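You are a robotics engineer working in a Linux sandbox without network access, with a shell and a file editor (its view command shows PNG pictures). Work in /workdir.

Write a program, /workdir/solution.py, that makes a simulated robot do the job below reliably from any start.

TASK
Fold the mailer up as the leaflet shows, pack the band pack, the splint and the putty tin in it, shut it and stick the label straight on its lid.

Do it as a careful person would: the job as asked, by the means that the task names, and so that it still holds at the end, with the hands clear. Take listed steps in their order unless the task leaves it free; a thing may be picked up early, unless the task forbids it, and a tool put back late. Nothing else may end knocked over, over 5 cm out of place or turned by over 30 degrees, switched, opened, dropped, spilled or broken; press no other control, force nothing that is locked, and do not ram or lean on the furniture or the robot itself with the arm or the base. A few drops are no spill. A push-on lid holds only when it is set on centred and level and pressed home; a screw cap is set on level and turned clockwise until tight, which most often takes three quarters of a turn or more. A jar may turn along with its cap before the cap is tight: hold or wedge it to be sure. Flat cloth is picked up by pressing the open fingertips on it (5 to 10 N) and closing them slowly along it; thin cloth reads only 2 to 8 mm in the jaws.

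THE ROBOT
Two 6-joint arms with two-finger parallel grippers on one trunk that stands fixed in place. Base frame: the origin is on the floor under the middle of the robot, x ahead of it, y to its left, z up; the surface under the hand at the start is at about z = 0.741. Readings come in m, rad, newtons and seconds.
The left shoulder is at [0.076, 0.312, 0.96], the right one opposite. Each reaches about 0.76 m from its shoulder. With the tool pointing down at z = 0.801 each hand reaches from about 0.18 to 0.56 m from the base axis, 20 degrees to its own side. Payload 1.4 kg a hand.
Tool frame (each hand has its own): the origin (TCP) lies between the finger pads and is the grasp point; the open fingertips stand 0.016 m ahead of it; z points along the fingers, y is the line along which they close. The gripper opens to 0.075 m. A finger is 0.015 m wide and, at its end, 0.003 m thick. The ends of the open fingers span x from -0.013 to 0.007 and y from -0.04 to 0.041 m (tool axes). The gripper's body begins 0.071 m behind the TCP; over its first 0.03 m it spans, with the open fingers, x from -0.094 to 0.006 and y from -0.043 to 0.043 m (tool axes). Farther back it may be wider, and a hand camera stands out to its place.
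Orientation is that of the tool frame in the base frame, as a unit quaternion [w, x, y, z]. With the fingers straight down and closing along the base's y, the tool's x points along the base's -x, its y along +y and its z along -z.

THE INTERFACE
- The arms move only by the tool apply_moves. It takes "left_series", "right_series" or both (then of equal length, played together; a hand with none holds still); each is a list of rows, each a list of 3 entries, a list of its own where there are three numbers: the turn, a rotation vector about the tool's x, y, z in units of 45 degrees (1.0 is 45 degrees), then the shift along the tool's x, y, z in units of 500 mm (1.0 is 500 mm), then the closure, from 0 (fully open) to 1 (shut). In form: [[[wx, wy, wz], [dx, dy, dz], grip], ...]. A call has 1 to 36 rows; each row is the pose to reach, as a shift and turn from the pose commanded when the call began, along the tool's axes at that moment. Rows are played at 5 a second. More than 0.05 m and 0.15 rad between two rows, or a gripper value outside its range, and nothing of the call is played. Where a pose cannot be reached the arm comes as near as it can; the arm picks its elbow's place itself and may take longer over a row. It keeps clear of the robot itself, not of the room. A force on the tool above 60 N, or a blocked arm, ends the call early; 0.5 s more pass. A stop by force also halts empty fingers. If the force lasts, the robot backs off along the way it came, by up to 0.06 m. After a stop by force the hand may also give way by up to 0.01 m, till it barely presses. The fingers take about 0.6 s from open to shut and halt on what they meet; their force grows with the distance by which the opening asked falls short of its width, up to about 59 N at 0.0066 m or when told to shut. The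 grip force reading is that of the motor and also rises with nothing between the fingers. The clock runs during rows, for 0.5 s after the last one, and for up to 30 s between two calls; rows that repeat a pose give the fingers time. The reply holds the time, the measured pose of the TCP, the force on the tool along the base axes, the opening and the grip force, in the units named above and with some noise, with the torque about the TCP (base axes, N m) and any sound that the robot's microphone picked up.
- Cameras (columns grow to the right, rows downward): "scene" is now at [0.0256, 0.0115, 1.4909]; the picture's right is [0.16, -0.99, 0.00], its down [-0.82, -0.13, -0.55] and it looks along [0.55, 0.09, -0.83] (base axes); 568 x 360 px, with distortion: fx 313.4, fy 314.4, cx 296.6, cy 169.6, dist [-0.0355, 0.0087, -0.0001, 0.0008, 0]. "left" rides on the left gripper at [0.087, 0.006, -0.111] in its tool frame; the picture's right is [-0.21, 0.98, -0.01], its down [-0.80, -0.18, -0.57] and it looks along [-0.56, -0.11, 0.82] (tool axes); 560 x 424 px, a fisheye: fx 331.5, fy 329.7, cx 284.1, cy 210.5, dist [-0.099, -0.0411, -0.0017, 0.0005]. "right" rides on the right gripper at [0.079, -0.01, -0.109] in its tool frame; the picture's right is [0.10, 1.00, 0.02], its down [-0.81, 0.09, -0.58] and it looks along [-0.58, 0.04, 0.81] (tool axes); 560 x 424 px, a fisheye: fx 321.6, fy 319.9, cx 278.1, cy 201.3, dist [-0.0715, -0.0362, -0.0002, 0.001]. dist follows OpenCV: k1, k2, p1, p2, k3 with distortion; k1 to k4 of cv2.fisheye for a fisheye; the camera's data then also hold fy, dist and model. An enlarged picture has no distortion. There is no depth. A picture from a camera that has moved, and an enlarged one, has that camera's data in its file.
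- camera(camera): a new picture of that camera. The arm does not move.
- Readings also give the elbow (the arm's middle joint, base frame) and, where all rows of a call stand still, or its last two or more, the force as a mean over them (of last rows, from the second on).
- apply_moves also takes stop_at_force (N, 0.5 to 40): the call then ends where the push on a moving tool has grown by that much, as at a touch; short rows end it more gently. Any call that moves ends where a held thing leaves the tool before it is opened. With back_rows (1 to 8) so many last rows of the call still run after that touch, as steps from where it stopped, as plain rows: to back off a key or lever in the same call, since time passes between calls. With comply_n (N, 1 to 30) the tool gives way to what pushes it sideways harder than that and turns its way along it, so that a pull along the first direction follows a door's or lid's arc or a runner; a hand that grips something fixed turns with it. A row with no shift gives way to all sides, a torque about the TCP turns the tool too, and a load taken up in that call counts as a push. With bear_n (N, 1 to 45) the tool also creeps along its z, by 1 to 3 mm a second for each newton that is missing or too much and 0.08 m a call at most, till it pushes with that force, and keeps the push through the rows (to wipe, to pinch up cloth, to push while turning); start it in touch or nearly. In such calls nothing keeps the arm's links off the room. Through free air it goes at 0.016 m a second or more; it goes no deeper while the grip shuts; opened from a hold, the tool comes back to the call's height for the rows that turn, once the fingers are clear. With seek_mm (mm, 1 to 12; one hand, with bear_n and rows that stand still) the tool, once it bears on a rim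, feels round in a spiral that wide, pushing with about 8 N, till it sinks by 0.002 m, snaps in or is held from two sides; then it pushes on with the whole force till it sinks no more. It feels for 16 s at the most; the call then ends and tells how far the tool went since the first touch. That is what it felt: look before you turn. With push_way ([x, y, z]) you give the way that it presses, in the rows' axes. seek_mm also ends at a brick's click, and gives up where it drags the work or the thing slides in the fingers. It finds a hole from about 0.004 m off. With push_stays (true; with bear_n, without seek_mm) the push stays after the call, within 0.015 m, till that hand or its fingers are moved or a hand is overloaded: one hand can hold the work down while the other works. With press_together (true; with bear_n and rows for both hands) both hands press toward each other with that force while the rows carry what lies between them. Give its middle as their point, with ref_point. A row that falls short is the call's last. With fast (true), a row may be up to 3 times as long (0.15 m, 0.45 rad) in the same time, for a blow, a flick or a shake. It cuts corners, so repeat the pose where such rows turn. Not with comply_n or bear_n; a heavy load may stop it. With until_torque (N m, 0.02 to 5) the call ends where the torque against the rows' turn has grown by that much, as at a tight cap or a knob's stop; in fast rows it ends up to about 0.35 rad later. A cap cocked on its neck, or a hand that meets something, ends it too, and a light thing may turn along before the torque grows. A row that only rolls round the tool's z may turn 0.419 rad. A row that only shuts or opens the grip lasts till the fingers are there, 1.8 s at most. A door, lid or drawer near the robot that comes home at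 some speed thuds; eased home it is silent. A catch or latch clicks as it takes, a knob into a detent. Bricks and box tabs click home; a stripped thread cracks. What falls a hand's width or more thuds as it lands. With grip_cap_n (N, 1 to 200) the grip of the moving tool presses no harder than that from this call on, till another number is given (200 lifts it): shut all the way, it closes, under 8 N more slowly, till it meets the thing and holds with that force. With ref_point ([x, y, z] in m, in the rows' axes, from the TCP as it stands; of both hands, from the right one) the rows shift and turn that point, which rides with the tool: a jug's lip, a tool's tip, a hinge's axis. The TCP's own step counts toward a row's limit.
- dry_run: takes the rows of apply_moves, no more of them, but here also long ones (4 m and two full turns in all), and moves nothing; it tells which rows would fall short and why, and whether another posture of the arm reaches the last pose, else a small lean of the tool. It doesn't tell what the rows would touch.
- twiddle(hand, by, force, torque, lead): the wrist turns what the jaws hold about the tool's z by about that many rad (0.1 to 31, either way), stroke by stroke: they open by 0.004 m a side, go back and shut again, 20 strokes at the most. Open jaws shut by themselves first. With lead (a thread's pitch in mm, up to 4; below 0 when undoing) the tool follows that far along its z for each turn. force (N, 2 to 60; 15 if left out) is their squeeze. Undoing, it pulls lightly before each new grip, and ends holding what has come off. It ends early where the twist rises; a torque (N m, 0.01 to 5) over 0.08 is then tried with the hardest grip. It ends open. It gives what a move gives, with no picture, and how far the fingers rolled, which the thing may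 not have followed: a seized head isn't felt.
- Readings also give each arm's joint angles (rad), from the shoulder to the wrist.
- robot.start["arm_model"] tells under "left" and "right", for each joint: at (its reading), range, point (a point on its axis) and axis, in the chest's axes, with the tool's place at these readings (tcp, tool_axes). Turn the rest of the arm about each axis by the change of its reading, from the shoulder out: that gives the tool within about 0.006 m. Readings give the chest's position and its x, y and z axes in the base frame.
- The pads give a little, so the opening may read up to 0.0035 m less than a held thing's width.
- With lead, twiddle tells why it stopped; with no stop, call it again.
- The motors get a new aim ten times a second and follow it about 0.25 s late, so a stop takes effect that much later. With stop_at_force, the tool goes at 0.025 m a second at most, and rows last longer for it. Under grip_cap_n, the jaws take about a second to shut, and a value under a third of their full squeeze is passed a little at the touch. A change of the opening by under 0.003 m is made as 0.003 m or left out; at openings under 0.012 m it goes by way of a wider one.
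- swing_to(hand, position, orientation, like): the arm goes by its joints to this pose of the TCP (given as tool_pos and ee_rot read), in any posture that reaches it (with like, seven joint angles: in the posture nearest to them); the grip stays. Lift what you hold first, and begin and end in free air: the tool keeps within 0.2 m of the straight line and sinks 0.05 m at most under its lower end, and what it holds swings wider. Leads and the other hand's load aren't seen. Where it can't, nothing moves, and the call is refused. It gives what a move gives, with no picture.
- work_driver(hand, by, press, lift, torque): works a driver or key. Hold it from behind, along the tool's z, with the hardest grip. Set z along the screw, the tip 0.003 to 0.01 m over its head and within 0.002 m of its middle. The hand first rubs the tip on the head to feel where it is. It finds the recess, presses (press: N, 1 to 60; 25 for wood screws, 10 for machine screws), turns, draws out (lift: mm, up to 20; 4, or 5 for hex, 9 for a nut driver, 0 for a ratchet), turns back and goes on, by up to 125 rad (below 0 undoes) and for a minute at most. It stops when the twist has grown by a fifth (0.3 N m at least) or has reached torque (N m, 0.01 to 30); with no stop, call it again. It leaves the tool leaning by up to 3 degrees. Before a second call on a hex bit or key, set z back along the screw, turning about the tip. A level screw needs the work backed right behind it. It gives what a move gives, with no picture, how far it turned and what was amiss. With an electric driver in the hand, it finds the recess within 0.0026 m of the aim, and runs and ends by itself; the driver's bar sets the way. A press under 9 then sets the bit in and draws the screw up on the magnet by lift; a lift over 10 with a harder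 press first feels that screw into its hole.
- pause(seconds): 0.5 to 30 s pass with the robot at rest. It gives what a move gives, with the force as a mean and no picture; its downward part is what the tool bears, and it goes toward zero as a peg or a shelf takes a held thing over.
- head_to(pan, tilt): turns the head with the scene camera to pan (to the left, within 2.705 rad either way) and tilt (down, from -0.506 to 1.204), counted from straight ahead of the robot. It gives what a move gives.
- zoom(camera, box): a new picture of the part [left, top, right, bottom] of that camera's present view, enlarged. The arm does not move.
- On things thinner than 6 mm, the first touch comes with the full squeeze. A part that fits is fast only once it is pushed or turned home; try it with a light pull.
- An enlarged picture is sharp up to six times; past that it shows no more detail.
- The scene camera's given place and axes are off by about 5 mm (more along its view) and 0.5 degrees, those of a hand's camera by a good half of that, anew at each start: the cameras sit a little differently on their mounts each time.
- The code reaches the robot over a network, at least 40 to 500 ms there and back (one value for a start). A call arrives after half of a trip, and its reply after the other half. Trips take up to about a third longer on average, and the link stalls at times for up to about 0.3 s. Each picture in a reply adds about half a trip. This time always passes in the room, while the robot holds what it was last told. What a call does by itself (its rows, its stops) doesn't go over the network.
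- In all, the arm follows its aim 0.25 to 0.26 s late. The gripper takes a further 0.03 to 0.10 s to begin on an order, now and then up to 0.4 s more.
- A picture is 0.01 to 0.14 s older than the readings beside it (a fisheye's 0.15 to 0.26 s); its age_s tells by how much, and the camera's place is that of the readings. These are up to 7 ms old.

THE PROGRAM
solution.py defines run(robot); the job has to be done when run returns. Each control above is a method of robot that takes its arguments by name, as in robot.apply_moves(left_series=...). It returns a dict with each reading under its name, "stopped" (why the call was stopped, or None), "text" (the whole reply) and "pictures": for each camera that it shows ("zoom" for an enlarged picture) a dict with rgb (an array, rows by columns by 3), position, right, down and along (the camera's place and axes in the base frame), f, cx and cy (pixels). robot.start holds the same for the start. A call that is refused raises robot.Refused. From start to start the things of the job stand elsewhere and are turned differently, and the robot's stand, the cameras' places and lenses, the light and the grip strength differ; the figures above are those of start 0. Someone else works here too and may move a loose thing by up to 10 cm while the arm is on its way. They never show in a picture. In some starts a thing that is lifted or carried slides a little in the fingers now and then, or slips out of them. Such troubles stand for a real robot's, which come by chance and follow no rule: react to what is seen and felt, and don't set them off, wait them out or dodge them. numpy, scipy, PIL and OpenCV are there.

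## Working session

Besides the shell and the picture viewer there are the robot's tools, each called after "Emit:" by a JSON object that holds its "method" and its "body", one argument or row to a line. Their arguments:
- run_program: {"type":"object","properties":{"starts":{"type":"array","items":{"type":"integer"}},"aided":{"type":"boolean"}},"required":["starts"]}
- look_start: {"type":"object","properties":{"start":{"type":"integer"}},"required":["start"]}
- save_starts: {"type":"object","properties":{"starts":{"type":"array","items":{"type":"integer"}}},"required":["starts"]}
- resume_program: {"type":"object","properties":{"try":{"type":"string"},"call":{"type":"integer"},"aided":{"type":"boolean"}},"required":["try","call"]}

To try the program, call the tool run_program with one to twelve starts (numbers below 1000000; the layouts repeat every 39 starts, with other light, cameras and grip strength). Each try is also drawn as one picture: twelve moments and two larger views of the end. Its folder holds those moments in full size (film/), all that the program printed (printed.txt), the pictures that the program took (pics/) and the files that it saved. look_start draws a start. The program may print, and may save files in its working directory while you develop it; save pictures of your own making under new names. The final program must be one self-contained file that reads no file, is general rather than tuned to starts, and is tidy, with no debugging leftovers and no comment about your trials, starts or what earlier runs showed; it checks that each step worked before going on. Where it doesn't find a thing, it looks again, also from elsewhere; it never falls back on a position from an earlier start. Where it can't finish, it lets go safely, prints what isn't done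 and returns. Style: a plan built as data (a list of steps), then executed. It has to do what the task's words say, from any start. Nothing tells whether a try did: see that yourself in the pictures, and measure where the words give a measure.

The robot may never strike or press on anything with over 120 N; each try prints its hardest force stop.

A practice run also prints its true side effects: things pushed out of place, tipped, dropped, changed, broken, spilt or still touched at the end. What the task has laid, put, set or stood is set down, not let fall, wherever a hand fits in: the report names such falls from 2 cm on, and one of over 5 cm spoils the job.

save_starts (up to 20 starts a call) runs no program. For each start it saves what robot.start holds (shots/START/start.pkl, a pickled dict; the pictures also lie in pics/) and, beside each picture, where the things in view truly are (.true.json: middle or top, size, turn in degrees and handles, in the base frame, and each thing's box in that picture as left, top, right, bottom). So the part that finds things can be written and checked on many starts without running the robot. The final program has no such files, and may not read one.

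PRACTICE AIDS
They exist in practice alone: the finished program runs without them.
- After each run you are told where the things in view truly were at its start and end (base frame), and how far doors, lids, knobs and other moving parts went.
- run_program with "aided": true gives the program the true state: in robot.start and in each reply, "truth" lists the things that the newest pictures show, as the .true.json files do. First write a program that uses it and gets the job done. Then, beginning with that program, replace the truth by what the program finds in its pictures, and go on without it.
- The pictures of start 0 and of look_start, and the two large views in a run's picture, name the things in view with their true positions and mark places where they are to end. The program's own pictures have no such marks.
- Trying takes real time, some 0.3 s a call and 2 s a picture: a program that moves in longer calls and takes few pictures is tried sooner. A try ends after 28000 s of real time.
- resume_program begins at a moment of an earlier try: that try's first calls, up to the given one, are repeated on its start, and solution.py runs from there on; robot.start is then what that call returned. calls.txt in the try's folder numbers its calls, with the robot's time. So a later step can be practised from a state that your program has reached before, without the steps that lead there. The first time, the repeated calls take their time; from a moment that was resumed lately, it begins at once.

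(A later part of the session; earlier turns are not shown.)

Emit:
{"method": "run_program", "body": {
  "starts": [1,2,3,44,45,275],
  "aided": true
}}

```text
start 1: the program ran to its end; ended at 17 s after 19 calls; force stops 0; side effects: none; picture: runs/152_start1/film.png
truly, at the start (base frame, m): mailer middle [0.412, -0.062, 0.74], turned -66.0 degrees; band pack middle [0.319, -0.31, 0.748], turned -82.0 degrees; mailer inside top [0.415, -0.06, 0.741], turned -66.0 degrees; splint middle [0.418, 0.254, 0.748], turned 110.0 degrees; putty tin middle [0.541, 0.322, 0.748], turned 31.0 degrees; label middle [0.663, -0.359, 0.813], turned -105.0 degrees; mailer right front ear middle [0.38, -0.216, 0.74], turned to -0.0 degrees (shut 90.0, open 0.0); mailer left inner wall middle [0.328, 0.124, 0.74], turned to 0.0 degrees (shut 90.0, open 0.0); mailer left wall top middle [0.342, 0.093, 0.74], turned to 0.0 degrees (shut 90.0, open 0.0); mailer front wall middle [0.327, -0.1, 0.74], turned to 0.0 degrees (shut 90.0, open 0.0); mailer left outer wall middle [0.356, 0.061, 0.74], turned to 0.0 degrees (shut 90.0, open 0.0); mailer right outer wall middle [0.467, -0.185, 0.74], turned to 0.0 degrees (shut 90.0, open 0.0); mailer left front ear middle [0.276, 0.017, 0.74], turned to -0.0 degrees (shut 90.0, open 0.0); mailer right wall top middle [0.481, -0.217, 0.74], turned to 0.0 degrees (shut 90.0, open 0.0); mailer right inner wall middle [0.495, -0.248, 0.74], turned to 0.0 degrees (shut 90.0, open 0.0); mailer left back ear middle [0.443, 0.092, 0.74], turned to 0.0 degrees (shut 90.0, open 0.0)
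truly, at the end (base frame, m): mailer middle [0.412, -0.062, 0.74], turned -66.0 degrees; band pack middle [0.319, -0.31, 0.748], turned -82.0 degrees; mailer inside top [0.415, -0.06, 0.741], turned -66.0 degrees; splint middle [0.418, 0.254, 0.748], turned 110.0 degrees; putty tin middle [0.541, 0.322, 0.748], turned 31.0 degrees; label middle [0.663, -0.359, 0.813], turned -105.0 degrees; mailer right front ear middle [0.38, -0.216, 0.74], turned to -0.0 degrees (shut 90.0, open 0.0); mailer right inner wall middle [0.495, -0.248, 0.74], turned to 0.0 degrees (shut 90.0, open 0.0); mailer right wall top middle [0.481, -0.217, 0.74], turned to 0.0 degrees (shut 90.0, open 0.0); mailer right outer wall middle [0.467, -0.185, 0.74], turned to 0.0 degrees (shut 90.0, open 0.0); mailer left inner wall middle [0.328, 0.124, 0.74], turned to 0.0 degrees (shut 90.0, open 0.0); mailer front wall middle [0.327, -0.1, 0.74], turned to 0.0 degrees (shut 90.0, open 0.0)
truly, parts that move: mailer right front ear turns from 90 (shut) to 0 (open) degrees: -0 at the start, -0 to -0 on the way, -0 at the end; mailer left inner wall turns from 90 (shut) to 0 (open) degrees: 0 at the start, 0 to 0 on the way, 0 at the end; mailer left wall top turns from 90 (shut) to 0 (open) degrees: 0 at the start, 0 to 0 on the way, 0 at the end; mailer front wall turns from 90 (shut) to 0 (open) degrees: 0 at the start, 0 to 0 on the way, 0 at the end; mailer left outer wall turns from 90 (shut) to 0 (open) degrees: 0 at the start, 0 to 0 on the way, 0 at the end; mailer right outer wall turns from 90 (shut) to 0 (open) degrees: 0 at the start, 0 to 0 on the way, 0 at the end; mailer left front ear turns from 90 (shut) to 0 (open) degrees: -0 at the start, -0 to -0 on the way, -0 at the end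; mailer right wall top turns from 90 (shut) to 0 (open) degrees: 0 at the start, 0 to 0 on the way, 0 at the end

start 2: the program ran to its end; ended at 15 s after 19 calls; force stops 0; side effects: none; picture: runs/152_start2/film.png
truly, at the start (base frame, m): mailer middle [0.359, -0.017, 0.75], turned -85.0 degrees; band pack middle [0.51, -0.392, 0.757], turned 120.0 degrees; mailer inside top [0.363, -0.016, 0.751], turned -85.0 degrees; splint middle [0.675, 0.162, 0.758], turned -128.0 degrees; putty tin middle [0.606, 0.229, 0.757], turned 114.0 degrees; label middle [0.626, -0.321, 0.823], turned -93.0 degrees; mailer right inner wall middle [0.375, -0.22, 0.75], turned to 0.0 degrees (shut 90.0, open 0.0); mailer right wall top middle [0.373, -0.186, 0.75], turned to 0.0 degrees (shut 90.0, open 0.0); mailer right outer wall middle [0.37, -0.151, 0.75], turned to 0.0 degrees (shut 90.0, open 0.0); mailer right front ear middle [0.278, -0.151, 0.75], turned to -0.0 degrees (shut 90.0, open 0.0); mailer right back ear middle [0.461, -0.137, 0.75], turned to 0.0 degrees (shut 90.0, open 0.0); mailer front wall middle [0.267, -0.024, 0.75], turned to 0.0 degrees (shut 90.0, open 0.0); mailer back wall middle [0.452, -0.009, 0.75], turned to -0.0 degrees (shut 90.0, open 0.0); mailer right lid wing middle [0.553, -0.117, 0.75], turned to 0.0 degrees (shut 90.0, open 0.0); mailer left inner wall middle [0.343, 0.187, 0.75], turned to 0.0 degrees (shut 90.0, open 0.0); mailer lid middle [0.543, -0.002, 0.75], turned to -0.0 degrees (shut 90.0, open 0.0)
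truly, at the end (base frame, m): mailer middle [0.359, -0.017, 0.75], turned -85.0 degrees; band pack middle [0.51, -0.392, 0.757], turned 120.0 degrees; mailer inside top [0.363, -0.016, 0.751], turned -85.0 degrees; splint middle [0.675, 0.162, 0.758], turned -128.0 degrees; putty tin middle [0.606, 0.229, 0.757], turned 114.0 degrees; label middle [0.626, -0.321, 0.823], turned -93.0 degrees; mailer right inner wall middle [0.375, -0.22, 0.75], turned to 0.0 degrees (shut 90.0, open 0.0); mailer left inner wall middle [0.343, 0.187, 0.75], turned to 0.0 degrees (shut 90.0, open 0.0); mailer right wall top middle [0.373, -0.186, 0.75], turned to 0.0 degrees (shut 90.0, open 0.0); mailer right front ear middle [0.278, -0.151, 0.75], turned to -0.0 degrees (shut 90.0, open 0.0); mailer left wall top middle [0.346, 0.153, 0.75], turned to 0.0 degrees (shut 90.0, open 0.0); mailer right outer wall middle [0.37, -0.151, 0.75], turned to 0.0 degrees (shut 90.0, open 0.0); mailer left outer wall middle [0.348, 0.118, 0.75], turned to 0.0 degrees (shut 90.0, open 0.0); mailer left front ear middle [0.258, 0.103, 0.75], turned to -0.0 degrees (shut 90.0, open 0.0); mailer right back ear middle [0.461, -0.137, 0.75], turned to 0.0 degrees (shut 90.0, open 0.0)
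truly, parts that move: mailer right inner wall turns from 90 (shut) to 0 (open) degrees: 0 at the start, 0 to 0 on the way, 0 at the end; mailer right wall top turns from 90 (shut) to 0 (open) degrees: 0 at the start, 0 to 0 on the way, 0 at the end; mailer right outer wall turns from 90 (shut) to 0 (open) degrees: 0 at the start, 0 to 0 on the way, 0 at the end; mailer right front ear turns from 90 (shut) to 0 (open) degrees: -0 at the start, -0 to -0 on the way, -0 at the end; mailer right back ear turns from 90 (shut) to 0 (open) degrees: 0 at the start, 0 to 0 on the way, 0 at the end; mailer front wall turns from 90 (shut) to 0 (open) degrees: 0 at the start, 0 to 0 on the way, 0 at the end; mailer back wall turns from 90 (shut) to 0 (open) degrees: -0 at the start, -0 to -0 on the way, -0 at the end; mailer right lid wing turns from 90 (shut) to 0 (open) degrees: 0 at the start, 0 to 0 on the way, 0 at the end

start 3: the program ran to its end; ended at 13 s after 19 calls; force stops 0; side effects: none; picture: runs/152_start3/film.png
truly, at the start (base frame, m): mailer middle [0.408, -0.012, 0.748], turned -125.0 degrees; band pack middle [0.351, 0.244, 0.756], turned -4.0 degrees; mailer inside top [0.412, -0.015, 0.75], turned -125.0 degrees; splint middle [0.482, -0.425, 0.755], turned 66.0 degrees; putty tin middle [0.627, 0.16, 0.756], turned 38.0 degrees; label middle [0.662, -0.281, 0.822], turned -62.0 degrees; mailer right wall top middle [0.312, -0.152, 0.748], turned to 0.0 degrees (shut 90.0, open 0.0); mailer right inner wall middle [0.292, -0.18, 0.748], turned to 0.0 degrees (shut 90.0, open 0.0); mailer right outer wall middle [0.332, -0.123, 0.748], turned to 0.0 degrees (shut 90.0, open 0.0); mailer right back ear middle [0.411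, -0.169, 0.748], turned to 0.0 degrees (shut 90.0, open 0.0); mailer front wall middle [0.332, 0.04, 0.748], turned to 0.0 degrees (shut 90.0, open 0.0); mailer left front ear middle [0.405, 0.145, 0.748], turned to -0.0 degrees (shut 90.0, open 0.0); mailer right front ear middle [0.26, -0.065, 0.748], turned to -0.0 degrees (shut 90.0, open 0.0); mailer right lid wing middle [0.495, -0.213, 0.748], turned to 0.0 degrees (shut 90.0, open 0.0); mailer back wall middle [0.485, -0.065, 0.748], turned to -0.0 degrees (shut 90.0, open 0.0); mailer left outer wall middle [0.485, 0.099, 0.748], turned to 0.0 degrees (shut 90.0, open 0.0)
truly, at the end (base frame, m): mailer middle [0.408, -0.012, 0.748], turned -125.0 degrees; band pack middle [0.351, 0.244, 0.756], turned -4.0 degrees; mailer inside top [0.412, -0.015, 0.75], turned -125.0 degrees; splint middle [0.482, -0.425, 0.755], turned 66.0 degrees; putty tin middle [0.627, 0.16, 0.756], turned 38.0 degrees; label middle [0.662, -0.281, 0.822], turned -62.0 degrees; mailer right inner wall middle [0.292, -0.18, 0.748], turned to 0.0 degrees (shut 90.0, open 0.0); mailer right wall top middle [0.312, -0.152, 0.748], turned to 0.0 degrees (shut 90.0, open 0.0); mailer right back ear middle [0.411, -0.169, 0.748], turned to 0.0 degrees (shut 90.0, open 0.0); mailer right lid wing middle [0.495, -0.213, 0.748], turned to 0.0 degrees (shut 90.0, open 0.0); mailer right outer wall middle [0.332, -0.123, 0.748], turned to 0.0 degrees (shut 90.0, open 0.0); mailer left front ear middle [0.405, 0.145, 0.748], turned to -0.0 degrees (shut 90.0, open 0.0)
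truly, parts that move: mailer right wall top turns from 90 (shut) to 0 (open) degrees: 0 at the start, 0 to 0 on the way, 0 at the end; mailer right inner wall turns from 90 (shut) to 0 (open) degrees: 0 at the start, 0 to 0 on the way, 0 at the end; mailer right outer wall turns from 90 (shut) to 0 (open) degrees: 0 at the start, 0 to 0 on the way, 0 at the end; mailer right back ear turns from 90 (shut) to 0 (open) degrees: 0 at the start, 0 to 0 on the way, 0 at the end; mailer front wall turns from 90 (shut) to 0 (open) degrees: 0 at the start, 0 to 0 on the way, 0 at the end; mailer left front ear turns from 90 (shut) to 0 (open) degrees: -0 at the start, -0 to -0 on the way, -0 at the end; mailer right front ear turns from 90 (shut) to 0 (open) degrees: -0 at the start, -0 to -0 on the way, -0 at the end; mailer right lid wing turns from 90 (shut) to 0 (open) degrees: 0 at the start, 0 to 0 on the way, 0 at the end

start 44: the program ran to its end; ended at 14 s after 19 calls; force stops 0; side effects: none; picture: runs/152_start44/film.png
truly, at the start (base frame, m): mailer middle [0.335, 0.062, 0.746], turned -84.0 degrees; band pack middle [0.52, 0.307, 0.754], turned 88.0 degrees; mailer inside top [0.339, 0.062, 0.748], turned -84.0 degrees; splint middle [0.279, 0.351, 0.754], turned -38.0 degrees; putty tin middle [0.341, -0.392, 0.754], turned -83.0 degrees; label middle [0.514, -0.235, 0.82], turned -58.0 degrees; mailer left outer wall middle [0.321, 0.196, 0.746], turned to 0.0 degrees (shut 90.0, open 0.0); mailer left front ear middle [0.231, 0.179, 0.746], turned to -0.0 degrees (shut 90.0, open 0.0); mailer left wall top middle [0.318, 0.231, 0.746], turned to 0.0 degrees (shut 90.0, open 0.0); mailer front wall middle [0.242, 0.053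, 0.746], turned to 0.0 degrees (shut 90.0, open 0.0); mailer left back ear middle [0.413, 0.197, 0.746], turned to 0.0 degrees (shut 90.0, open 0.0); mailer right wall top middle [0.351, -0.107, 0.746], turned to 0.0 degrees (shut 90.0, open 0.0); mailer right inner wall middle [0.355, -0.142, 0.746], turned to 0.0 degrees (shut 90.0, open 0.0); mailer left inner wall middle [0.315, 0.265, 0.746], turned to 0.0 degrees (shut 90.0, open 0.0); mailer right outer wall middle [0.348, -0.073, 0.746], turned to 0.0 degrees (shut 90.0, open 0.0); mailer back wall middle [0.427, 0.071, 0.746], turned to -0.0 degrees (shut 90.0, open 0.0)
truly, at the end (base frame, m): mailer middle [0.335, 0.062, 0.746], turned -84.0 degrees; band pack middle [0.52, 0.307, 0.754], turned 88.0 degrees; mailer inside top [0.339, 0.062, 0.748], turned -84.0 degrees; splint middle [0.279, 0.351, 0.754], turned -38.0 degrees; putty tin middle [0.341, -0.392, 0.754], turned -83.0 degrees; label middle [0.514, -0.235, 0.82], turned -58.0 degrees; mailer left inner wall middle [0.315, 0.265, 0.746], turned to 0.0 degrees (shut 90.0, open 0.0); mailer left wall top middle [0.318, 0.231, 0.746], turned to 0.0 degrees (shut 90.0, open 0.0); mailer left outer wall middle [0.321, 0.196, 0.746], turned to 0.0 degrees (shut 90.0, open 0.0); mailer left front ear middle [0.231, 0.179, 0.746], turned to -0.0 degrees (shut 90.0, open 0.0); mailer left back ear middle [0.413, 0.197, 0.746], turned to 0.0 degrees (shut 90.0, open 0.0); mailer right inner wall middle [0.355, -0.142, 0.746], turned to 0.0 degrees (shut 90.0, open 0.0); label feeder middle [0.545, -0.215, 0.782], turned -58.0 degrees; mailer left lid wing middle [0.508, 0.195, 0.746], turned to 0.0 degrees (shut 90.0, open 0.0); mailer right wall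 top middle [0.351, -0.107, 0.746], turned to 0.0 degrees (shut 90.0, open 0.0)
truly, parts that move: mailer left outer wall turns from 90 (shut) to 0 (open) degrees: 0 at the start, 0 to 0 on the way, 0 at the end; mailer left front ear turns from 90 (shut) to 0 (open) degrees: -0 at the start, -0 to -0 on the way, -0 at the end; mailer left wall top turns from 90 (shut) to 0 (open) degrees: 0 at the start, 0 to 0 on the way, 0 at the end; mailer front wall turns from 90 (shut) to 0 (open) degrees: 0 at the start, 0 to 0 on the way, 0 at the end; mailer left back ear turns from 90 (shut) to 0 (open) degrees: 0 at the start, 0 to 0 on the way, 0 at the end; mailer right wall top turns from 90 (shut) to 0 (open) degrees: 0 at the start, 0 to 0 on the way, 0 at the end; mailer right inner wall turns from 90 (shut) to 0 (open) degrees: 0 at the start, 0 to 0 on the way, 0 at the end; mailer left inner wall turns from 90 (shut) to 0 (open) degrees: 0 at the start, 0 to 0 on the way, 0 at the end

start 45: the program ran to its end; ended at 13 s after 19 calls; force stops 0; side effects: none; picture: runs/152_start45/film.png
truly, at the start (base frame, m): mailer middle [0.417, 0.023, 0.732], turned -132.0 degrees; band pack middle [0.52, 0.394, 0.74], turned -135.0 degrees; mailer inside top [0.42, 0.02, 0.734], turned -132.0 degrees; splint middle [0.449, -0.295, 0.74], turned 82.0 degrees; putty tin middle [0.624, 0.264, 0.74], turned -108.0 degrees; label middle [0.619, -0.255, 0.806], turned -116.0 degrees; mailer right wall top middle [0.304, -0.104, 0.732], turned to 0.0 degrees (shut 90.0, open 0.0); mailer right inner wall middle [0.281, -0.129, 0.732], turned to 0.0 degrees (shut 90.0, open 0.0); mailer right outer wall middle [0.327, -0.078, 0.732],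 turned to 0.0 degrees (shut 90.0, open 0.0); mailer right back ear middle [0.401, -0.133, 0.732], turned to 0.0 degrees (shut 90.0, open 0.0); mailer right front ear middle [0.264, -0.011, 0.732], turned to -0.0 degrees (shut 90.0, open 0.0); mailer front wall middle [0.348, 0.085, 0.732], turned to 0.0 degrees (shut 90.0, open 0.0); mailer right lid wing middle [0.479, -0.187, 0.732], turned to 0.0 degrees (shut 90.0, open 0.0); mailer back wall middle [0.487, -0.039, 0.732], turned to -0.0 degrees (shut 90.0, open 0.0); mailer left front ear middle [0.434, 0.179, 0.732], turned to -0.0 degrees (shut 90.0, open 0.0); mailer lid middle [0.555, -0.1, 0.732], turned to -0.0 degrees (shut 90.0, open 0.0)
truly, at the end (base frame, m): mailer middle [0.417, 0.023, 0.732], turned -132.0 degrees; band pack middle [0.52, 0.394, 0.74], turned -135.0 degrees; mailer inside top [0.42, 0.02, 0.734], turned -132.0 degrees; splint middle [0.449, -0.295, 0.74], turned 82.0 degrees; putty tin middle [0.624, 0.264, 0.74], turned -108.0 degrees; label middle [0.619, -0.255, 0.806], turned -116.0 degrees; mailer right inner wall middle [0.281, -0.129, 0.732], turned to 0.0 degrees (shut 90.0, open 0.0); mailer left front ear middle [0.434, 0.179, 0.732], turned to -0.0 degrees (shut 90.0, open 0.0); mailer right lid wing middle [0.479, -0.187, 0.732], turned to 0.0 degrees (shut 90.0, open 0.0); mailer right back ear middle [0.401, -0.133, 0.732], turned to 0.0 degrees (shut 90.0, open 0.0); mailer right wall top middle [0.304, -0.104, 0.732], turned to 0.0 degrees (shut 90.0, open 0.0)
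truly, parts that move: mailer right wall top turns from 90 (shut) to 0 (open) degrees: 0 at the start, 0 to 0 on the way, 0 at the end; mailer right inner wall turns from 90 (shut) to 0 (open) degrees: 0 at the start, 0 to 0 on the way, 0 at the end; mailer right outer wall turns from 90 (shut) to 0 (open) degrees: 0 at the start, 0 to 0 on the way, 0 at the end; mailer right back ear turns from 90 (shut) to 0 (open) degrees: 0 at the start, 0 to 0 on the way, 0 at the end; mailer right front ear turns from 90 (shut) to 0 (open) degrees: -0 at the start, -0 to -0 on the way, -0 at the end; mailer front wall turns from 90 (shut) to 0 (open) degrees: 0 at the start, 0 to 0 on the way, 0 at the end; mailer right lid wing turns from 90 (shut) to 0 (open) degrees: 0 at the start, 0 to 0 on the way, 0 at the end; mailer back wall turns from 90 (shut) to 0 (open) degrees: -0 at the start, -0 to -0 on the way, -0 at the end

start 275: the program ran to its end; ended at 14 s after 19 calls; force stops 0; side effects: none; picture: runs/152_start275/film.png
truly, at the start (base frame, m): mailer middle [0.359, -0.017, 0.75], turned -85.0 degrees; band pack middle [0.51, -0.392, 0.757], turned 120.0 degrees; mailer inside top [0.363, -0.016, 0.751], turned -85.0 degrees; splint middle [0.675, 0.162, 0.758], turned -128.0 degrees; putty tin middle [0.606, 0.229, 0.757], turned 114.0 degrees; label middle [0.626, -0.321, 0.823], turned -93.0 degrees; mailer right front ear middle [0.278, -0.151, 0.75], turned to -0.0 degrees (shut 90.0, open 0.0); mailer right outer wall middle [0.37, -0.151, 0.75], turned to 0.0 degrees (shut 90.0, open 0.0); mailer right wall top middle [0.373, -0.186, 0.75], turned to 0.0 degrees (shut 90.0, open 0.0); mailer front wall middle [0.267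, -0.024, 0.75], turned to 0.0 degrees (shut 90.0, open 0.0); mailer right inner wall middle [0.375, -0.22, 0.75], turned to 0.0 degrees (shut 90.0, open 0.0); mailer right back ear middle [0.461, -0.137, 0.75], turned to 0.0 degrees (shut 90.0, open 0.0); mailer back wall middle [0.452, -0.009, 0.75], turned to -0.0 degrees (shut 90.0, open 0.0); mailer left front ear middle [0.258, 0.103, 0.75], turned to -0.0 degrees (shut 90.0, open 0.0); mailer left outer wall middle [0.348, 0.118, 0.75], turned to 0.0 degrees (shut 90.0, open 0.0); mailer right lid wing middle [0.553, -0.117, 0.75], turned to 0.0 degrees (shut 90.0, open 0.0)
truly, at the end (base frame, m): mailer middle [0.359, -0.017, 0.75], turned -85.0 degrees; band pack middle [0.51, -0.392, 0.757], turned 120.0 degrees; mailer inside top [0.363, -0.016, 0.751], turned -85.0 degrees; splint middle [0.675, 0.162, 0.758], turned -128.0 degrees; putty tin middle [0.606, 0.229, 0.757], turned 114.0 degrees; label middle [0.626, -0.321, 0.823], turned -93.0 degrees; mailer right inner wall middle [0.375, -0.22, 0.75], turned to 0.0 degrees (shut 90.0, open 0.0); mailer left inner wall middle [0.343, 0.187, 0.75], turned to 0.0 degrees (shut 90.0, open 0.0); mailer right wall top middle [0.373, -0.186, 0.75], turned to 0.0 degrees (shut 90.0, open 0.0); mailer right front ear middle [0.278, -0.151, 0.75], turned to -0.0 degrees (shut 90.0, open 0.0); mailer left wall top middle [0.346, 0.153, 0.75], turned to 0.0 degrees (shut 90.0, open 0.0); mailer right outer wall middle [0.37, -0.151, 0.75], turned to 0.0 degrees (shut 90.0, open 0.0); mailer left outer wall middle [0.348, 0.118, 0.75], turned to 0.0 degrees (shut 90.0, open 0.0); mailer left front ear middle [0.258, 0.103, 0.75], turned to -0.0 degrees (shut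 90.0, open 0.0)
truly, parts that move: mailer right front ear turns from 90 (shut) to 0 (open) degrees: -0 at the start, -0 to -0 on the way, -0 at the end; mailer right outer wall turns from 90 (shut) to 0 (open) degrees: 0 at the start, 0 to 0 on the way, 0 at the end; mailer right wall top turns from 90 (shut) to 0 (open) degrees: 0 at the start, 0 to 0 on the way, 0 at the end; mailer front wall turns from 90 (shut) to 0 (open) degrees: 0 at the start, 0 to 0 on the way, 0 at the end; mailer right inner wall turns from 90 (shut) to 0 (open) degrees: 0 at the start, 0 to 0 on the way, 0 at the end; mailer right back ear turns from 90 (shut) to 0 (open) degrees: 0 at the start, 0 to 0 on the way, 0 at the end; mailer back wall turns from 90 (shut) to 0 (open) degrees: -0 at the start, -0 to -0 on the way, -0 at the end; mailer left front ear turns from 90 (shut) to 0 (open) degrees: -0 at the start, -0 to -0 on the way, -0 at the end
```

```bash
cd /workdir && sh b.sh; python3 - <<E
import cv2,numpy as np
ims=[cv2.resize(cv2.imread(f'runs/152_start{s}/leaf.png'),(600,500),interpolation=cv2.INTER_CUBIC)[20:450] for s in (1,2,3,44,45,275)]
cv2.imwrite('/workdir/tmp/m.png',np.vstack([np.hstack(ims[:3]),np.hstack(ims[3:])]))
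E
sh fs.sh 27 36; grep -n "side\" in\|side\"}" src/*.py
```

```text
27: s0 d3 c5 [1173s 71  Done.|
36: s0 d3 c4 [1131s 69 lift-lid(0):4  Done.|
src/fold.py:349:    if f"{OTHER[hand]} side" in bench.achieved:
src/look.py:74:    middle, half = ((0, 0.025, 0.09), (0.25, 0.18)) if "right side" in bench.achieved else (HUB, (0.33, 0.26))
src/look.py:82:            if angles["lid"] > LOWERED and "right side" in bench.achieved:
src/work.py:80:            if f"{hand} side" in self.achieved:
src/work.py:82:        if {"left side", "right side"} <= self.achieved:
```

View /workdir/tmp/m.png

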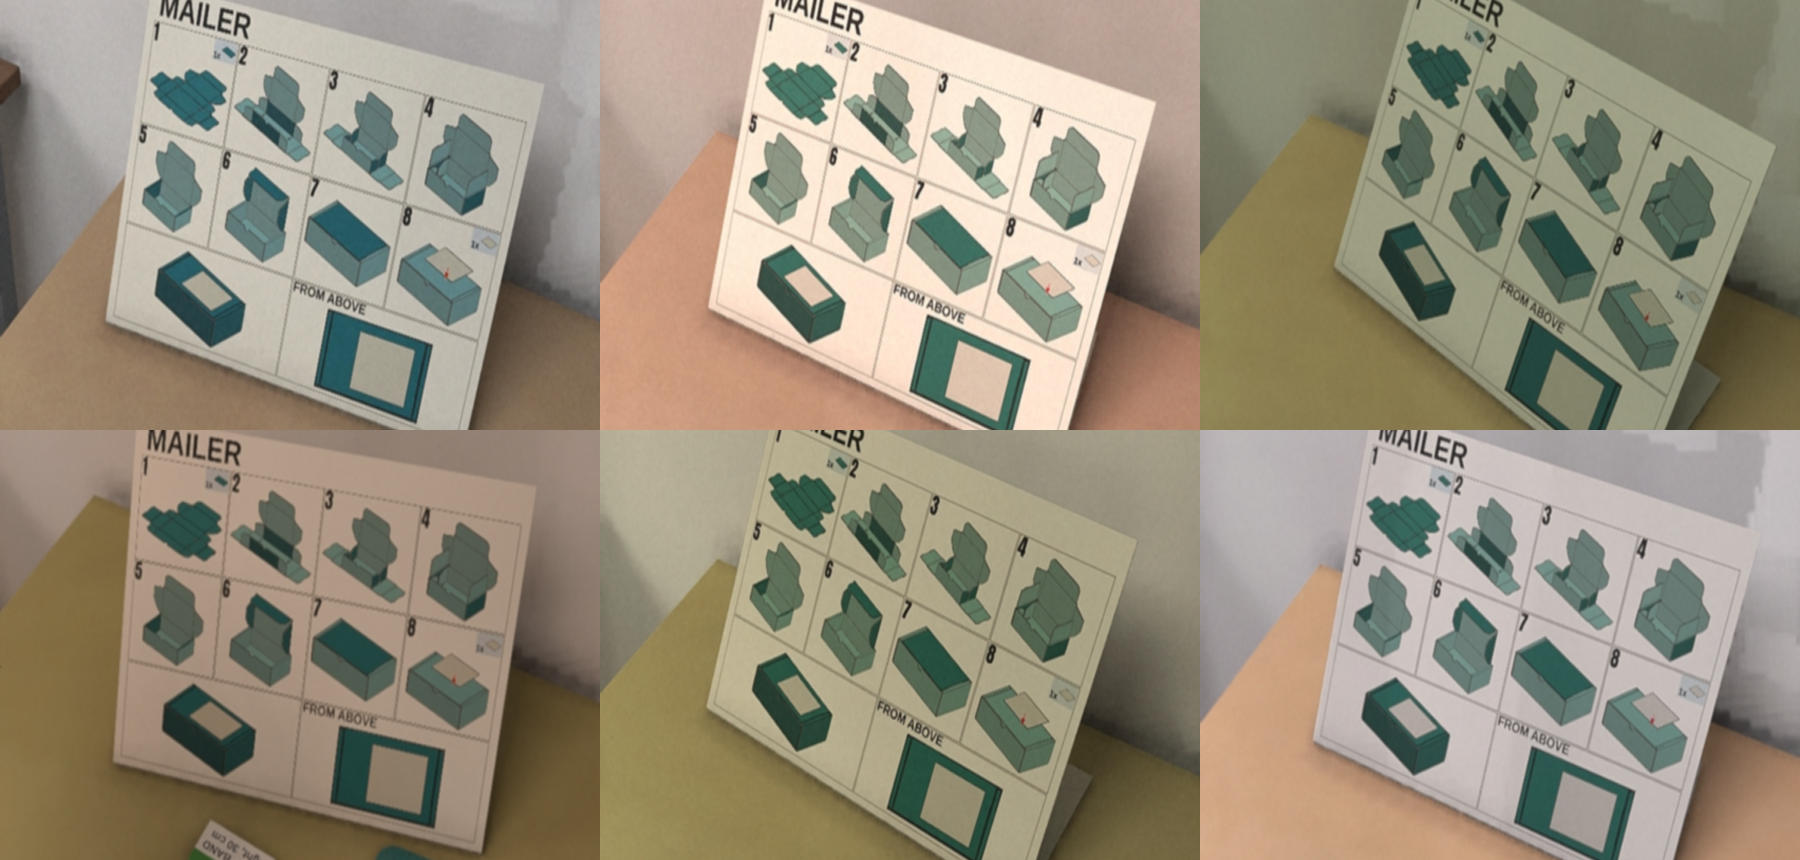

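```bash
cd /workdir && python3 - <<'E'
import sys;sys.path.insert(0,'tools')
from ed import *
sub('label.py','LABEL_SEAT = pose(None, LID_TOP + 8 * MM * EX)','LABEL_SEAT = pose(None, LID_TOP + 18 * MM * EX)  # as the leaflet shows it',
'''under it."""
    return [corner_grasp(LABEL_SEAT, *station''','''under it."""
    aim = LABEL_SEAT @ level(-6 * MM, -2.5 * MM, 0, 2 * DEG)  # held by a corner, it sags toward that side
    return [corner_grasp(aim, *station''','for x in (-31, 0, 33)','for x in (-34, 0, 32)','enumerate((29, 0, -25))','enumerate((28, 0, -26))',
'[(-74, y) for y in (-20, 0)]','[(-70, y) for y in (-20, 0)]')
E
cat exp/go.py; sh r.sh 150_start279 460 go
```

```text
def go(b):
    b.attempts.clear();left=execute(b,PLAN);b.recover();log('LEFT',[s.what for s in left][:1])
```

Emit:
{"method": "resume_program", "body": {
  "try": "150_start279",
  "call": 460,
  "aided": true
}}

```text
start 279: the program ran to its end; ended at 1395 s after 111 calls; force stops 0; side effects: none; picture: runs/153_start279/film.png
truly, at the start (base frame, m): mailer middle [0.417, 0.023, 0.732], turned -132.0 degrees; band pack middle [0.52, 0.394, 0.74], turned -135.0 degrees; mailer inside top [0.42, 0.02, 0.734], turned -132.0 degrees; splint middle [0.449, -0.295, 0.74], turned 82.0 degrees; putty tin middle [0.624, 0.264, 0.74], turned -108.0 degrees; label middle [0.619, -0.255, 0.806], turned -116.0 degrees; mailer right wall top middle [0.304, -0.104, 0.732], turned to 0.0 degrees (shut 90.0, open 0.0); mailer right inner wall middle [0.281, -0.129, 0.732], turned to 0.0 degrees (shut 90.0, open 0.0); mailer right outer wall middle [0.327, -0.078, 0.732], turned to 0.0 degrees (shut 90.0, open 0.0); mailer right back ear middle [0.401, -0.133, 0.732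], turned to 0.0 degrees (shut 90.0, open 0.0); mailer right front ear middle [0.264, -0.011, 0.732], turned to -0.0 degrees (shut 90.0, open 0.0); mailer right lid wing middle [0.479, -0.187, 0.732], turned to 0.0 degrees (shut 90.0, open 0.0); mailer back wall middle [0.487, -0.039, 0.732], turned to -0.0 degrees (shut 90.0, open 0.0); mailer front wall middle [0.348, 0.085, 0.732], turned to 0.0 degrees (shut 90.0, open 0.0); mailer lid middle [0.555, -0.1, 0.732], turned to -0.0 degrees (shut 90.0, open 0.0); mailer tuck flap middle [0.62, -0.159, 0.732], turned to -0.0 degrees (shut 90.0, open 0.0)
truly, at the end (base frame, m): mailer middle [0.417, 0.044, 0.732], turned -97.0 degrees; band pack middle [0.422, -0.016, 0.743], turned 176.0 degrees; mailer inside top [0.421, 0.043, 0.734], turned -97.0 degrees; splint middle [0.425, 0.103, 0.743], turned -8.0 degrees; putty tin middle [0.429, 0.045, 0.743], turned -113.0 degrees; label middle [0.415, 0.028, 0.795], turned -98.0 degrees; mailer left wall top middle [0.429, 0.143, 0.796], turned to 80.5 degrees (shut 90.0, open 0.0); mailer left front ear middle [0.395, 0.147, 0.763], turned to 89.5 degrees (shut 90.0, open 0.0); mailer left outer wall middle [0.429, 0.147, 0.764], turned to 89.6 degrees (shut 90.0, open 0.0); mailer left inner wall middle [0.428, 0.139, 0.765], turned to 98.8 degrees (shut 90.0, open 0.0); mailer left lid wing middle [0.428, 0.135, 0.77], turned to 89.4 degrees (shut 90.0, open 0.0)
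truly, parts that move: mailer right wall top turns from 90 (shut) to 0 (open) degrees: 0 at the start, 0 to 80.7 on the way, 80.7 at the end; mailer right inner wall turns from 90 (shut) to 0 (open) degrees: 0 at the start, 0 to 98.6 on the way, 98.5 at the end; mailer right outer wall turns from 90 (shut) to 0 (open) degrees: 0 at the start, 0 to 89.6 on the way, 89.6 at the end; mailer right back ear turns from 90 (shut) to 0 (open) degrees: 0 at the start, 0 to 0 on the way, 0 at the end; mailer right front ear turns from 90 (shut) to 0 (open) degrees: -0 at the start, -0 to 89.5 on the way, 89.5 at the end; mailer right lid wing turns from 90 (shut) to 0 (open) degrees: 0 at the start, 0 to 151.2 on the way, 89.1 at the end; mailer back wall turns from 90 (shut) to 0 (open) degrees: -0 at the start, -0 to 91.2 on the way, 91.2 at the end; mailer front wall turns from 90 (shut) to 0 (open) degrees: 0 at the start, 0 to 89.5 on the way, 89.2 at the end
```

```bash
cd /workdir; grep -vE "not at|lag" runs/153_start279/log.txt | cut -c1-150 | tail -42
```

```text
STEP [1088s #468] bend the tuck flap (0) cpu 1
  SEEN [1134s] [416 40 731] -97 err[1 -4] -0.5 c[97] 0s | tuck=43 Lw=49 Rw=48
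STEP [1134s #484] fold the tuck flap (0) cpu 2
  SEEN [1180s] [415 39 731] -97 err[0 -4] -0.6 c[97] 1s | tuck=79 Lw=50 Rw=48
STEP [1180s #500] fold the left wing (0) cpu 4
  SEEN [1225s] [415 39 731] -97 err[0 -4] -0.0 c[96] 1s | tuck=79 Lw=90 Rw=48
STEP [1225s #516] fold the right wing (0) cpu 6
  SEEN [1269s] [416 39 731] -96 err[1 -4] -0.4 c[97] 1s | tuck=79 Lw=90 Rw=89
STEP [1269s #532] shut the lid (0) cpu 8
   LID 8: tip[-19 33 164] box[-5 -1 1] lid 8 tuck 122
   MOVED mailer [1287s] [8 0 0] 0 
   MOVED band pack [1287s] [8 0 0] 0 
   MOVED splint [1287s] [9 0 0] -1 
   MOVED putty tin [1287s] [9 0 0] 0 
   LID 72: tip[-18 -27 84] box[-6 7 1] lid 71 tuck 134
   MOVED mailer [1291s] [-7 1 0] -1 
   MOVED band pack [1291s] [-7 1 0] -1 
   MOVED splint [1291s] [-6 1 0] 0 
   MOVED putty tin [1291s] [-7 1 0] -1 
   LID 90: tip[-18 -56 59] box[-6 0 1] lid 91 tuck 89
   LID 60: tip[-22 -47 178] box[-6 0 1] lid 91 tuck 89
  SEEN [1306s] [417 40 731] -97 err[0 -5] 0.0 c[96] 1s | lid=90
STEP [1306s #541] stick the label on (0) cpu 13
  LABEL [616 -259 806] -117 err[-3 -4] -0.8 dz0.2
   hanging [432 26 858] -98.0 44
  SEEN [1394s] [417 39 731] -97 err[-0 -5] -0.3 c[96] 0s | lid=90
  LABELLED True [16 -1 65] -1
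  STUCK [16 -0 64] yaw -1.0 tilt 2 lid 91.0
END [1394s #571] real 543 cpu 17
LEFT []
```

```bash
cd /workdir && sh b.sh; cp -r src old/src_154
```

```text
(no output)
```

Emit:
{"method": "run_program", "body": {
  "starts": [313,316,320,321,323,324,326,327,328,329,331,333],
  "aided": true
}}

```text
start 313: the program ran to its end; ended at 1369 s after 535 calls; force stops 0; side effects: none; picture: runs/154_start313/film.png
truly, at the start (base frame, m): mailer middle [0.412, -0.062, 0.74], turned -66.0 degrees; band pack middle [0.319, -0.31, 0.748], turned -82.0 degrees; mailer inside top [0.415, -0.06, 0.741], turned -66.0 degrees; splint middle [0.418, 0.254, 0.748], turned 110.0 degrees; putty tin middle [0.541, 0.322, 0.748], turned 31.0 degrees; label middle [0.663, -0.359, 0.813], turned -105.0 degrees; mailer left wall top middle [0.342, 0.093, 0.74], turned to 0.0 degrees (shut 90.0, open 0.0); mailer left inner wall middle [0.328, 0.124, 0.74], turned to 0.0 degrees (shut 90.0, open 0.0); mailer right front ear middle [0.38, -0.216, 0.74], turned to -0.0 degrees (shut 90.0, open 0.0); mailer left outer wall middle [0.356, 0.061, 0.74], turned to 0.0 degrees (shut 90.0, open 0.0); mailer left front ear middle [0.276, 0.017, 0.74], turned to -0.0 degrees (shut 90.0, open 0.0); mailer front wall middle [0.327, -0.1, 0.74], turned to 0.0 degrees (shut 90.0, open 0.0); mailer right outer wall middle [0.467, -0.185, 0.74], turned to 0.0 degrees (shut 90.0, open 0.0); mailer left back ear middle [0.443, 0.092, 0.74], turned to 0.0 degrees (shut 90.0, open 0.0); mailer right wall top middle [0.481, -0.217, 0.74], turned to 0.0 degrees (shut 90.0, open 0.0); mailer right inner wall middle [0.495, -0.248, 0.74], turned to 0.0 degrees (shut 90.0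, open 0.0)
truly, at the end (base frame, m): mailer middle [0.538, -0.066, 0.799], turned -120.0 degrees; band pack middle [0.317, -0.343, 0.748], turned -94.0 degrees; mailer inside top [0.54, -0.067, 0.795], turned -120.0 degrees; splint middle [0.385, 0.444, 0.748], turned -180.0 degrees; putty tin middle [0.541, 0.322, 0.748], turned 31.0 degrees; label middle [0.663, -0.359, 0.813], turned -105.0 degrees; mailer right inner wall middle [0.523, -0.245, 0.821], turned to 5.8 degrees (shut 90.0, open 0.0); mailer right wall top middle [0.502, -0.219, 0.812], turned to 21.5 degrees (shut 90.0, open 0.0); mailer right outer wall middle [0.493, -0.186, 0.805], turned to 42.9 degrees (shut 90.0, open 0.0); mailer right front ear middle [0.505, -0.166, 0.843], turned to 82.7 degrees (shut 90.0, open 0.0); mailer right back ear middle [0.528, -0.178, 0.767], turned to 84.2 degrees (shut 90.0, open 0.0)
truly, parts that move: mailer left wall top turns from 90 (shut) to 0 (open) degrees: 0 at the start, 0 to 43.7 on the way, 22.6 at the end; mailer left inner wall turns from 90 (shut) to 0 (open) degrees: 0 at the start, 0 to 12.6 on the way, 1.3 at the end; mailer right front ear turns from 90 (shut) to 0 (open) degrees: -0 at the start, -9.7 to 148.6 on the way, 82.7 at the end; mailer left outer wall turns from 90 (shut) to 0 (open) degrees: 0 at the start, 0 to 93.5 on the way, 52 at the end; mailer left front ear turns from 90 (shut) to 0 (open) degrees: -0 at the start, -9.6 to 147.9 on the way, 84.3 at the end; mailer front wall turns from 90 (shut) to 0 (open) degrees: 0 at the start, 0 to 141.3 on the way, 85.5 at the end; mailer right outer wall turns from 90 (shut) to 0 (open) degrees: 0 at the start, -2.3 to 92.9 on the way, 42.9 at the end; mailer left back ear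 turns from 90 (shut) to 0 (open) degrees: 0 at the start, -23.8 to 142.6 on the way, 82.3 at the end

start 316: the program ran to its end; ended at 1478 s after 715 calls; force stops 0; side effects: kit label is still touched; picture: runs/154_start316/film.png
truly, at the start (base frame, m): mailer middle [0.344, 0.091, 0.734], turned -80.0 degrees; band pack middle [0.456, -0.191, 0.742], turned 62.0 degrees; mailer inside top [0.348, 0.091, 0.736], turned -80.0 degrees; splint middle [0.515, 0.325, 0.742], turned 17.0 degrees; putty tin middle [0.323, 0.367, 0.742], turned -177.0 degrees; label middle [0.605, -0.108, 0.808], turned -70.0 degrees; mailer right front ear middle [0.275, -0.051, 0.734], turned to -0.0 degrees (shut 90.0, open 0.0); mailer left wall top middle [0.315, 0.258, 0.734], turned to 0.0 degrees (shut 90.0, open 0.0); mailer left outer wall middle [0.321, 0.224, 0.734], turned to 0.0 degrees (shut 90.0, open 0.0); mailer left inner wall middle [0.309, 0.292, 0.734], turned to 0.0 degrees (shut 90.0, open 0.0); mailer right outer wall middle [0.367, -0.042, 0.734], turned to 0.0 degrees (shut 90.0, open 0.0); mailer left front ear middle [0.232, 0.201, 0.734], turned to -0.0 degrees (shut 90.0, open 0.0); mailer right wall top middle [0.373, -0.077, 0.734], turned to 0.0 degrees (shut 90.0, open 0.0); mailer left back ear middle [0.412, 0.232, 0.734], turned to 0.0 degrees (shut 90.0, open 0.0); mailer front wall middle [0.252, 0.075, 0.734], turned to 0.0 degrees (shut 90.0, open 0.0); mailer right inner wall middle [0.379, -0.11, 0.734], turned to 0.0 degrees (shut 90.0, open 0.0)
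truly, at the end (base frame, m): mailer middle [0.407, 0.004, 0.734], turned -90.0 degrees; putty tin middle [0.413, 0.0, 0.745], turned -169.0 degrees; label middle [0.303, -0.439, 0.92], turned -180.0 degrees; mailer right wall top middle [0.407, -0.096, 0.798], turned to 80.2 degrees (shut 90.0, open 0.0); mailer left wall top middle [0.407, 0.104, 0.798], turned to 80.6 degrees (shut 90.0, open 0.0); mailer right outer wall middle [0.407, -0.1, 0.766], turned to 89.6 degrees (shut 90.0, open 0.0); mailer right inner wall middle [0.407, -0.093, 0.768], turned to 99.1 degrees (shut 90.0, open 0.0); mailer right lid wing middle [0.407, -0.088, 0.773], turned to 89.9 degrees (shut 90.0, open 0.0); mailer left outer wall middle [0.407, 0.107, 0.766], turned to 89.6 degrees (shut 90.0, open 0.0); mailer left inner wall middle [0.407, 0.1, 0.768], turned to 98.7 degrees (shut 90.0, open 0.0); mailer left lid wing middle [0.407, 0.096, 0.773], turned to 90.1 degrees (shut 90.0, open 0.0)
truly, parts that move: mailer right front ear turns from 90 (shut) to 0 (open) degrees: -0 at the start, -25.2 to 146.7 on the way, 89.5 at the end; mailer left wall top turns from 90 (shut) to 0 (open) degrees: 0 at the start, 0 to 80.6 on the way, 80.6 at the end; mailer left outer wall turns from 90 (shut) to 0 (open) degrees: 0 at the start, 0 to 91.6 on the way, 89.6 at the end; mailer left inner wall turns from 90 (shut) to 0 (open) degrees: 0 at the start, -0.1 to 110.1 on the way, 98.7 at the end; mailer right outer wall turns from 90 (shut) to 0 (open) degrees: 0 at the start, -2.2 to 91.2 on the way, 89.6 at the end; mailer left front ear turns from 90 (shut) to 0 (open) degrees: -0 at the start, -25.2 to 147.2 on the way, 89.5 at the end; mailer right wall top turns from 90 (shut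) to 0 (open) degrees: 0 at the start, 0 to 80.2 on the way, 80.2 at the end; mailer left back ear turns from 90 (shut) to 0 (open) degrees: 0 at the start, -23.5 to 142.2 on the way, 89.5 at the end

start 320: the program ran to its end; ended at 1445 s after 634 calls; force stops 0; side effects: none; picture: runs/154_start320/film.png
truly, at the start (base frame, m): mailer middle [0.276, 0.007, 0.748], turned -90.0 degrees; band pack middle [0.491, 0.258, 0.756], turned -98.0 degrees; mailer inside top [0.28, 0.007, 0.75], turned -90.0 degrees; splint middle [0.397, -0.259, 0.756], turned 45.0 degrees; putty tin middle [0.243, 0.34, 0.756], turned 81.0 degrees; label middle [0.521, -0.277, 0.822], turned -72.0 degrees; mailer left outer wall middle [0.275, 0.142, 0.748], turned to 0.0 degrees (shut 90.0, open 0.0); mailer left wall top middle [0.275, 0.177, 0.748], turned to 0.0 degrees (shut 90.0, open 0.0); mailer left back ear middle [0.367, 0.135, 0.748], turned to 0.0 degrees (shut 90.0, open 0.0); mailer left inner wall middle [0.275, 0.212, 0.748], turned to 0.0 degrees (shut 90.0, open 0.0); mailer left front ear middle [0.184, 0.134, 0.748], turned to -0.0 degrees (shut 90.0, open 0.0); mailer back wall middle [0.369, 0.008, 0.748], turned to -0.0 degrees (shut 90.0, open 0.0); mailer left lid wing middle [0.461, 0.124, 0.748], turned to 0.0 degrees (shut 90.0, open 0.0); mailer front wall middle [0.183, 0.007, 0.748], turned to 0.0 degrees (shut 90.0, open 0.0); mailer lid middle [0.461, 0.009, 0.748], turned to -0.0 degrees (shut 90.0, open 0.0); mailer right back ear middle [0.369, -0.119, 0.748], turned to 0.0 degrees (shut 90.0, open 0.0)
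truly, at the end (base frame, m): mailer middle [0.418, 0.036, 0.748], turned -97.0 degrees; putty tin middle [0.425, 0.04, 0.759], turned 154.0 degrees; label middle [0.418, 0.017, 0.811], turned -97.0 degrees; mailer left wall top middle [0.43, 0.135, 0.812], turned to 79.9 degrees (shut 90.0, open 0.0); mailer left front ear middle [0.396, 0.14, 0.779], turned to 89.6 degrees (shut 90.0, open 0.0); label feeder middle [0.556, -0.265, 0.784], turned -72.0 degrees; mailer left outer wall middle [0.43, 0.139, 0.78], turned to 89.6 degrees (shut 90.0, open 0.0); mailer left inner wall middle [0.43, 0.132, 0.782], turned to 99.4 degrees (shut 90.0, open 0.0); mailer left lid wing middle [0.429, 0.128, 0.786], turned to 89.1 degrees (shut 90.0, open 0.0); mailer right wall top middle [0.406, -0.063, 0.812], turned to 80.3 degrees (shut 90.0, open 0.0)
truly, parts that move: mailer left outer wall turns from 90 (shut) to 0 (open) degrees: 0 at the start, 0 to 92.8 on the way, 89.6 at the end; mailer left wall top turns from 90 (shut) to 0 (open) degrees: 0 at the start, 0 to 79.9 on the way, 79.9 at the end; mailer left back ear turns from 90 (shut) to 0 (open) degrees: 0 at the start, -24.3 to 143.2 on the way, 89.6 at the end; mailer left inner wall turns from 90 (shut) to 0 (open) degrees: 0 at the start, 0 to 110.7 on the way, 99.4 at the end; mailer left front ear turns from 90 (shut) to 0 (open) degrees: -0 at the start, -12.5 to 144.7 on the way, 89.6 at the end; mailer back wall turns from 90 (shut) to 0 (open) degrees: -0 at the start, -0.9 to 145.3 on the way, 91.1 at the end; mailer left lid wing turns from 90 (shut) to 0 (open) degrees: 0 at the start, 0 to 148.4 on the way, 89.1 at the end; mailer front wall turns from 90 (shut) to 0 (open) degrees: 0 at the start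, 0 to 142.3 on the way, 89.3 at the end

start 321: the program ran to its end; ended at 1325 s after 587 calls; force stops 0; side effects: none; picture: runs/154_start321/film.png
truly, at the start (base frame, m): mailer middle [0.325, 0.145, 0.742], turned -80.0 degrees; band pack middle [0.374, -0.265, 0.75], turned -179.0 degrees; mailer inside top [0.329, 0.146, 0.744], turned -80.0 degrees; splint middle [0.542, 0.409, 0.75], turned 23.0 degrees; putty tin middle [0.408, 0.394, 0.751], turned 103.0 degrees; label middle [0.656, -0.11, 0.816], turned -53.0 degrees; mailer right front ear middle [0.258, 0.003, 0.742], turned to -0.0 degrees (shut 90.0, open 0.0); mailer right outer wall middle [0.35, 0.012, 0.742], turned to 0.0 degrees (shut 90.0, open 0.0); mailer right wall top middle [0.356, -0.022, 0.742], turned to 0.0 degrees (shut 90.0, open 0.0); mailer right inner wall middle [0.362, -0.056, 0.742], turned to 0.0 degrees (shut 90.0, open 0.0); mailer left outer wall middle [0.301, 0.278, 0.742], turned to 0.0 degrees (shut 90.0, open 0.0); mailer left wall top middle [0.295, 0.312, 0.742], turned to 0.0 degrees (shut 90.0, open 0.0); mailer left back ear middle [0.393, 0.287, 0.742], turned to 0.0 degrees (shut 90.0, open 0.0); mailer left front ear middle [0.212, 0.254, 0.742], turned to -0.0 degrees (shut 90.0, open 0.0); mailer front wall middle [0.234, 0.128, 0.742], turned to 0.0 degrees (shut 90.0, open 0.0); mailer left inner wall middle [0.289, 0.346, 0.742], turned to 0.0 degrees (shut 90.0, open 0.0)
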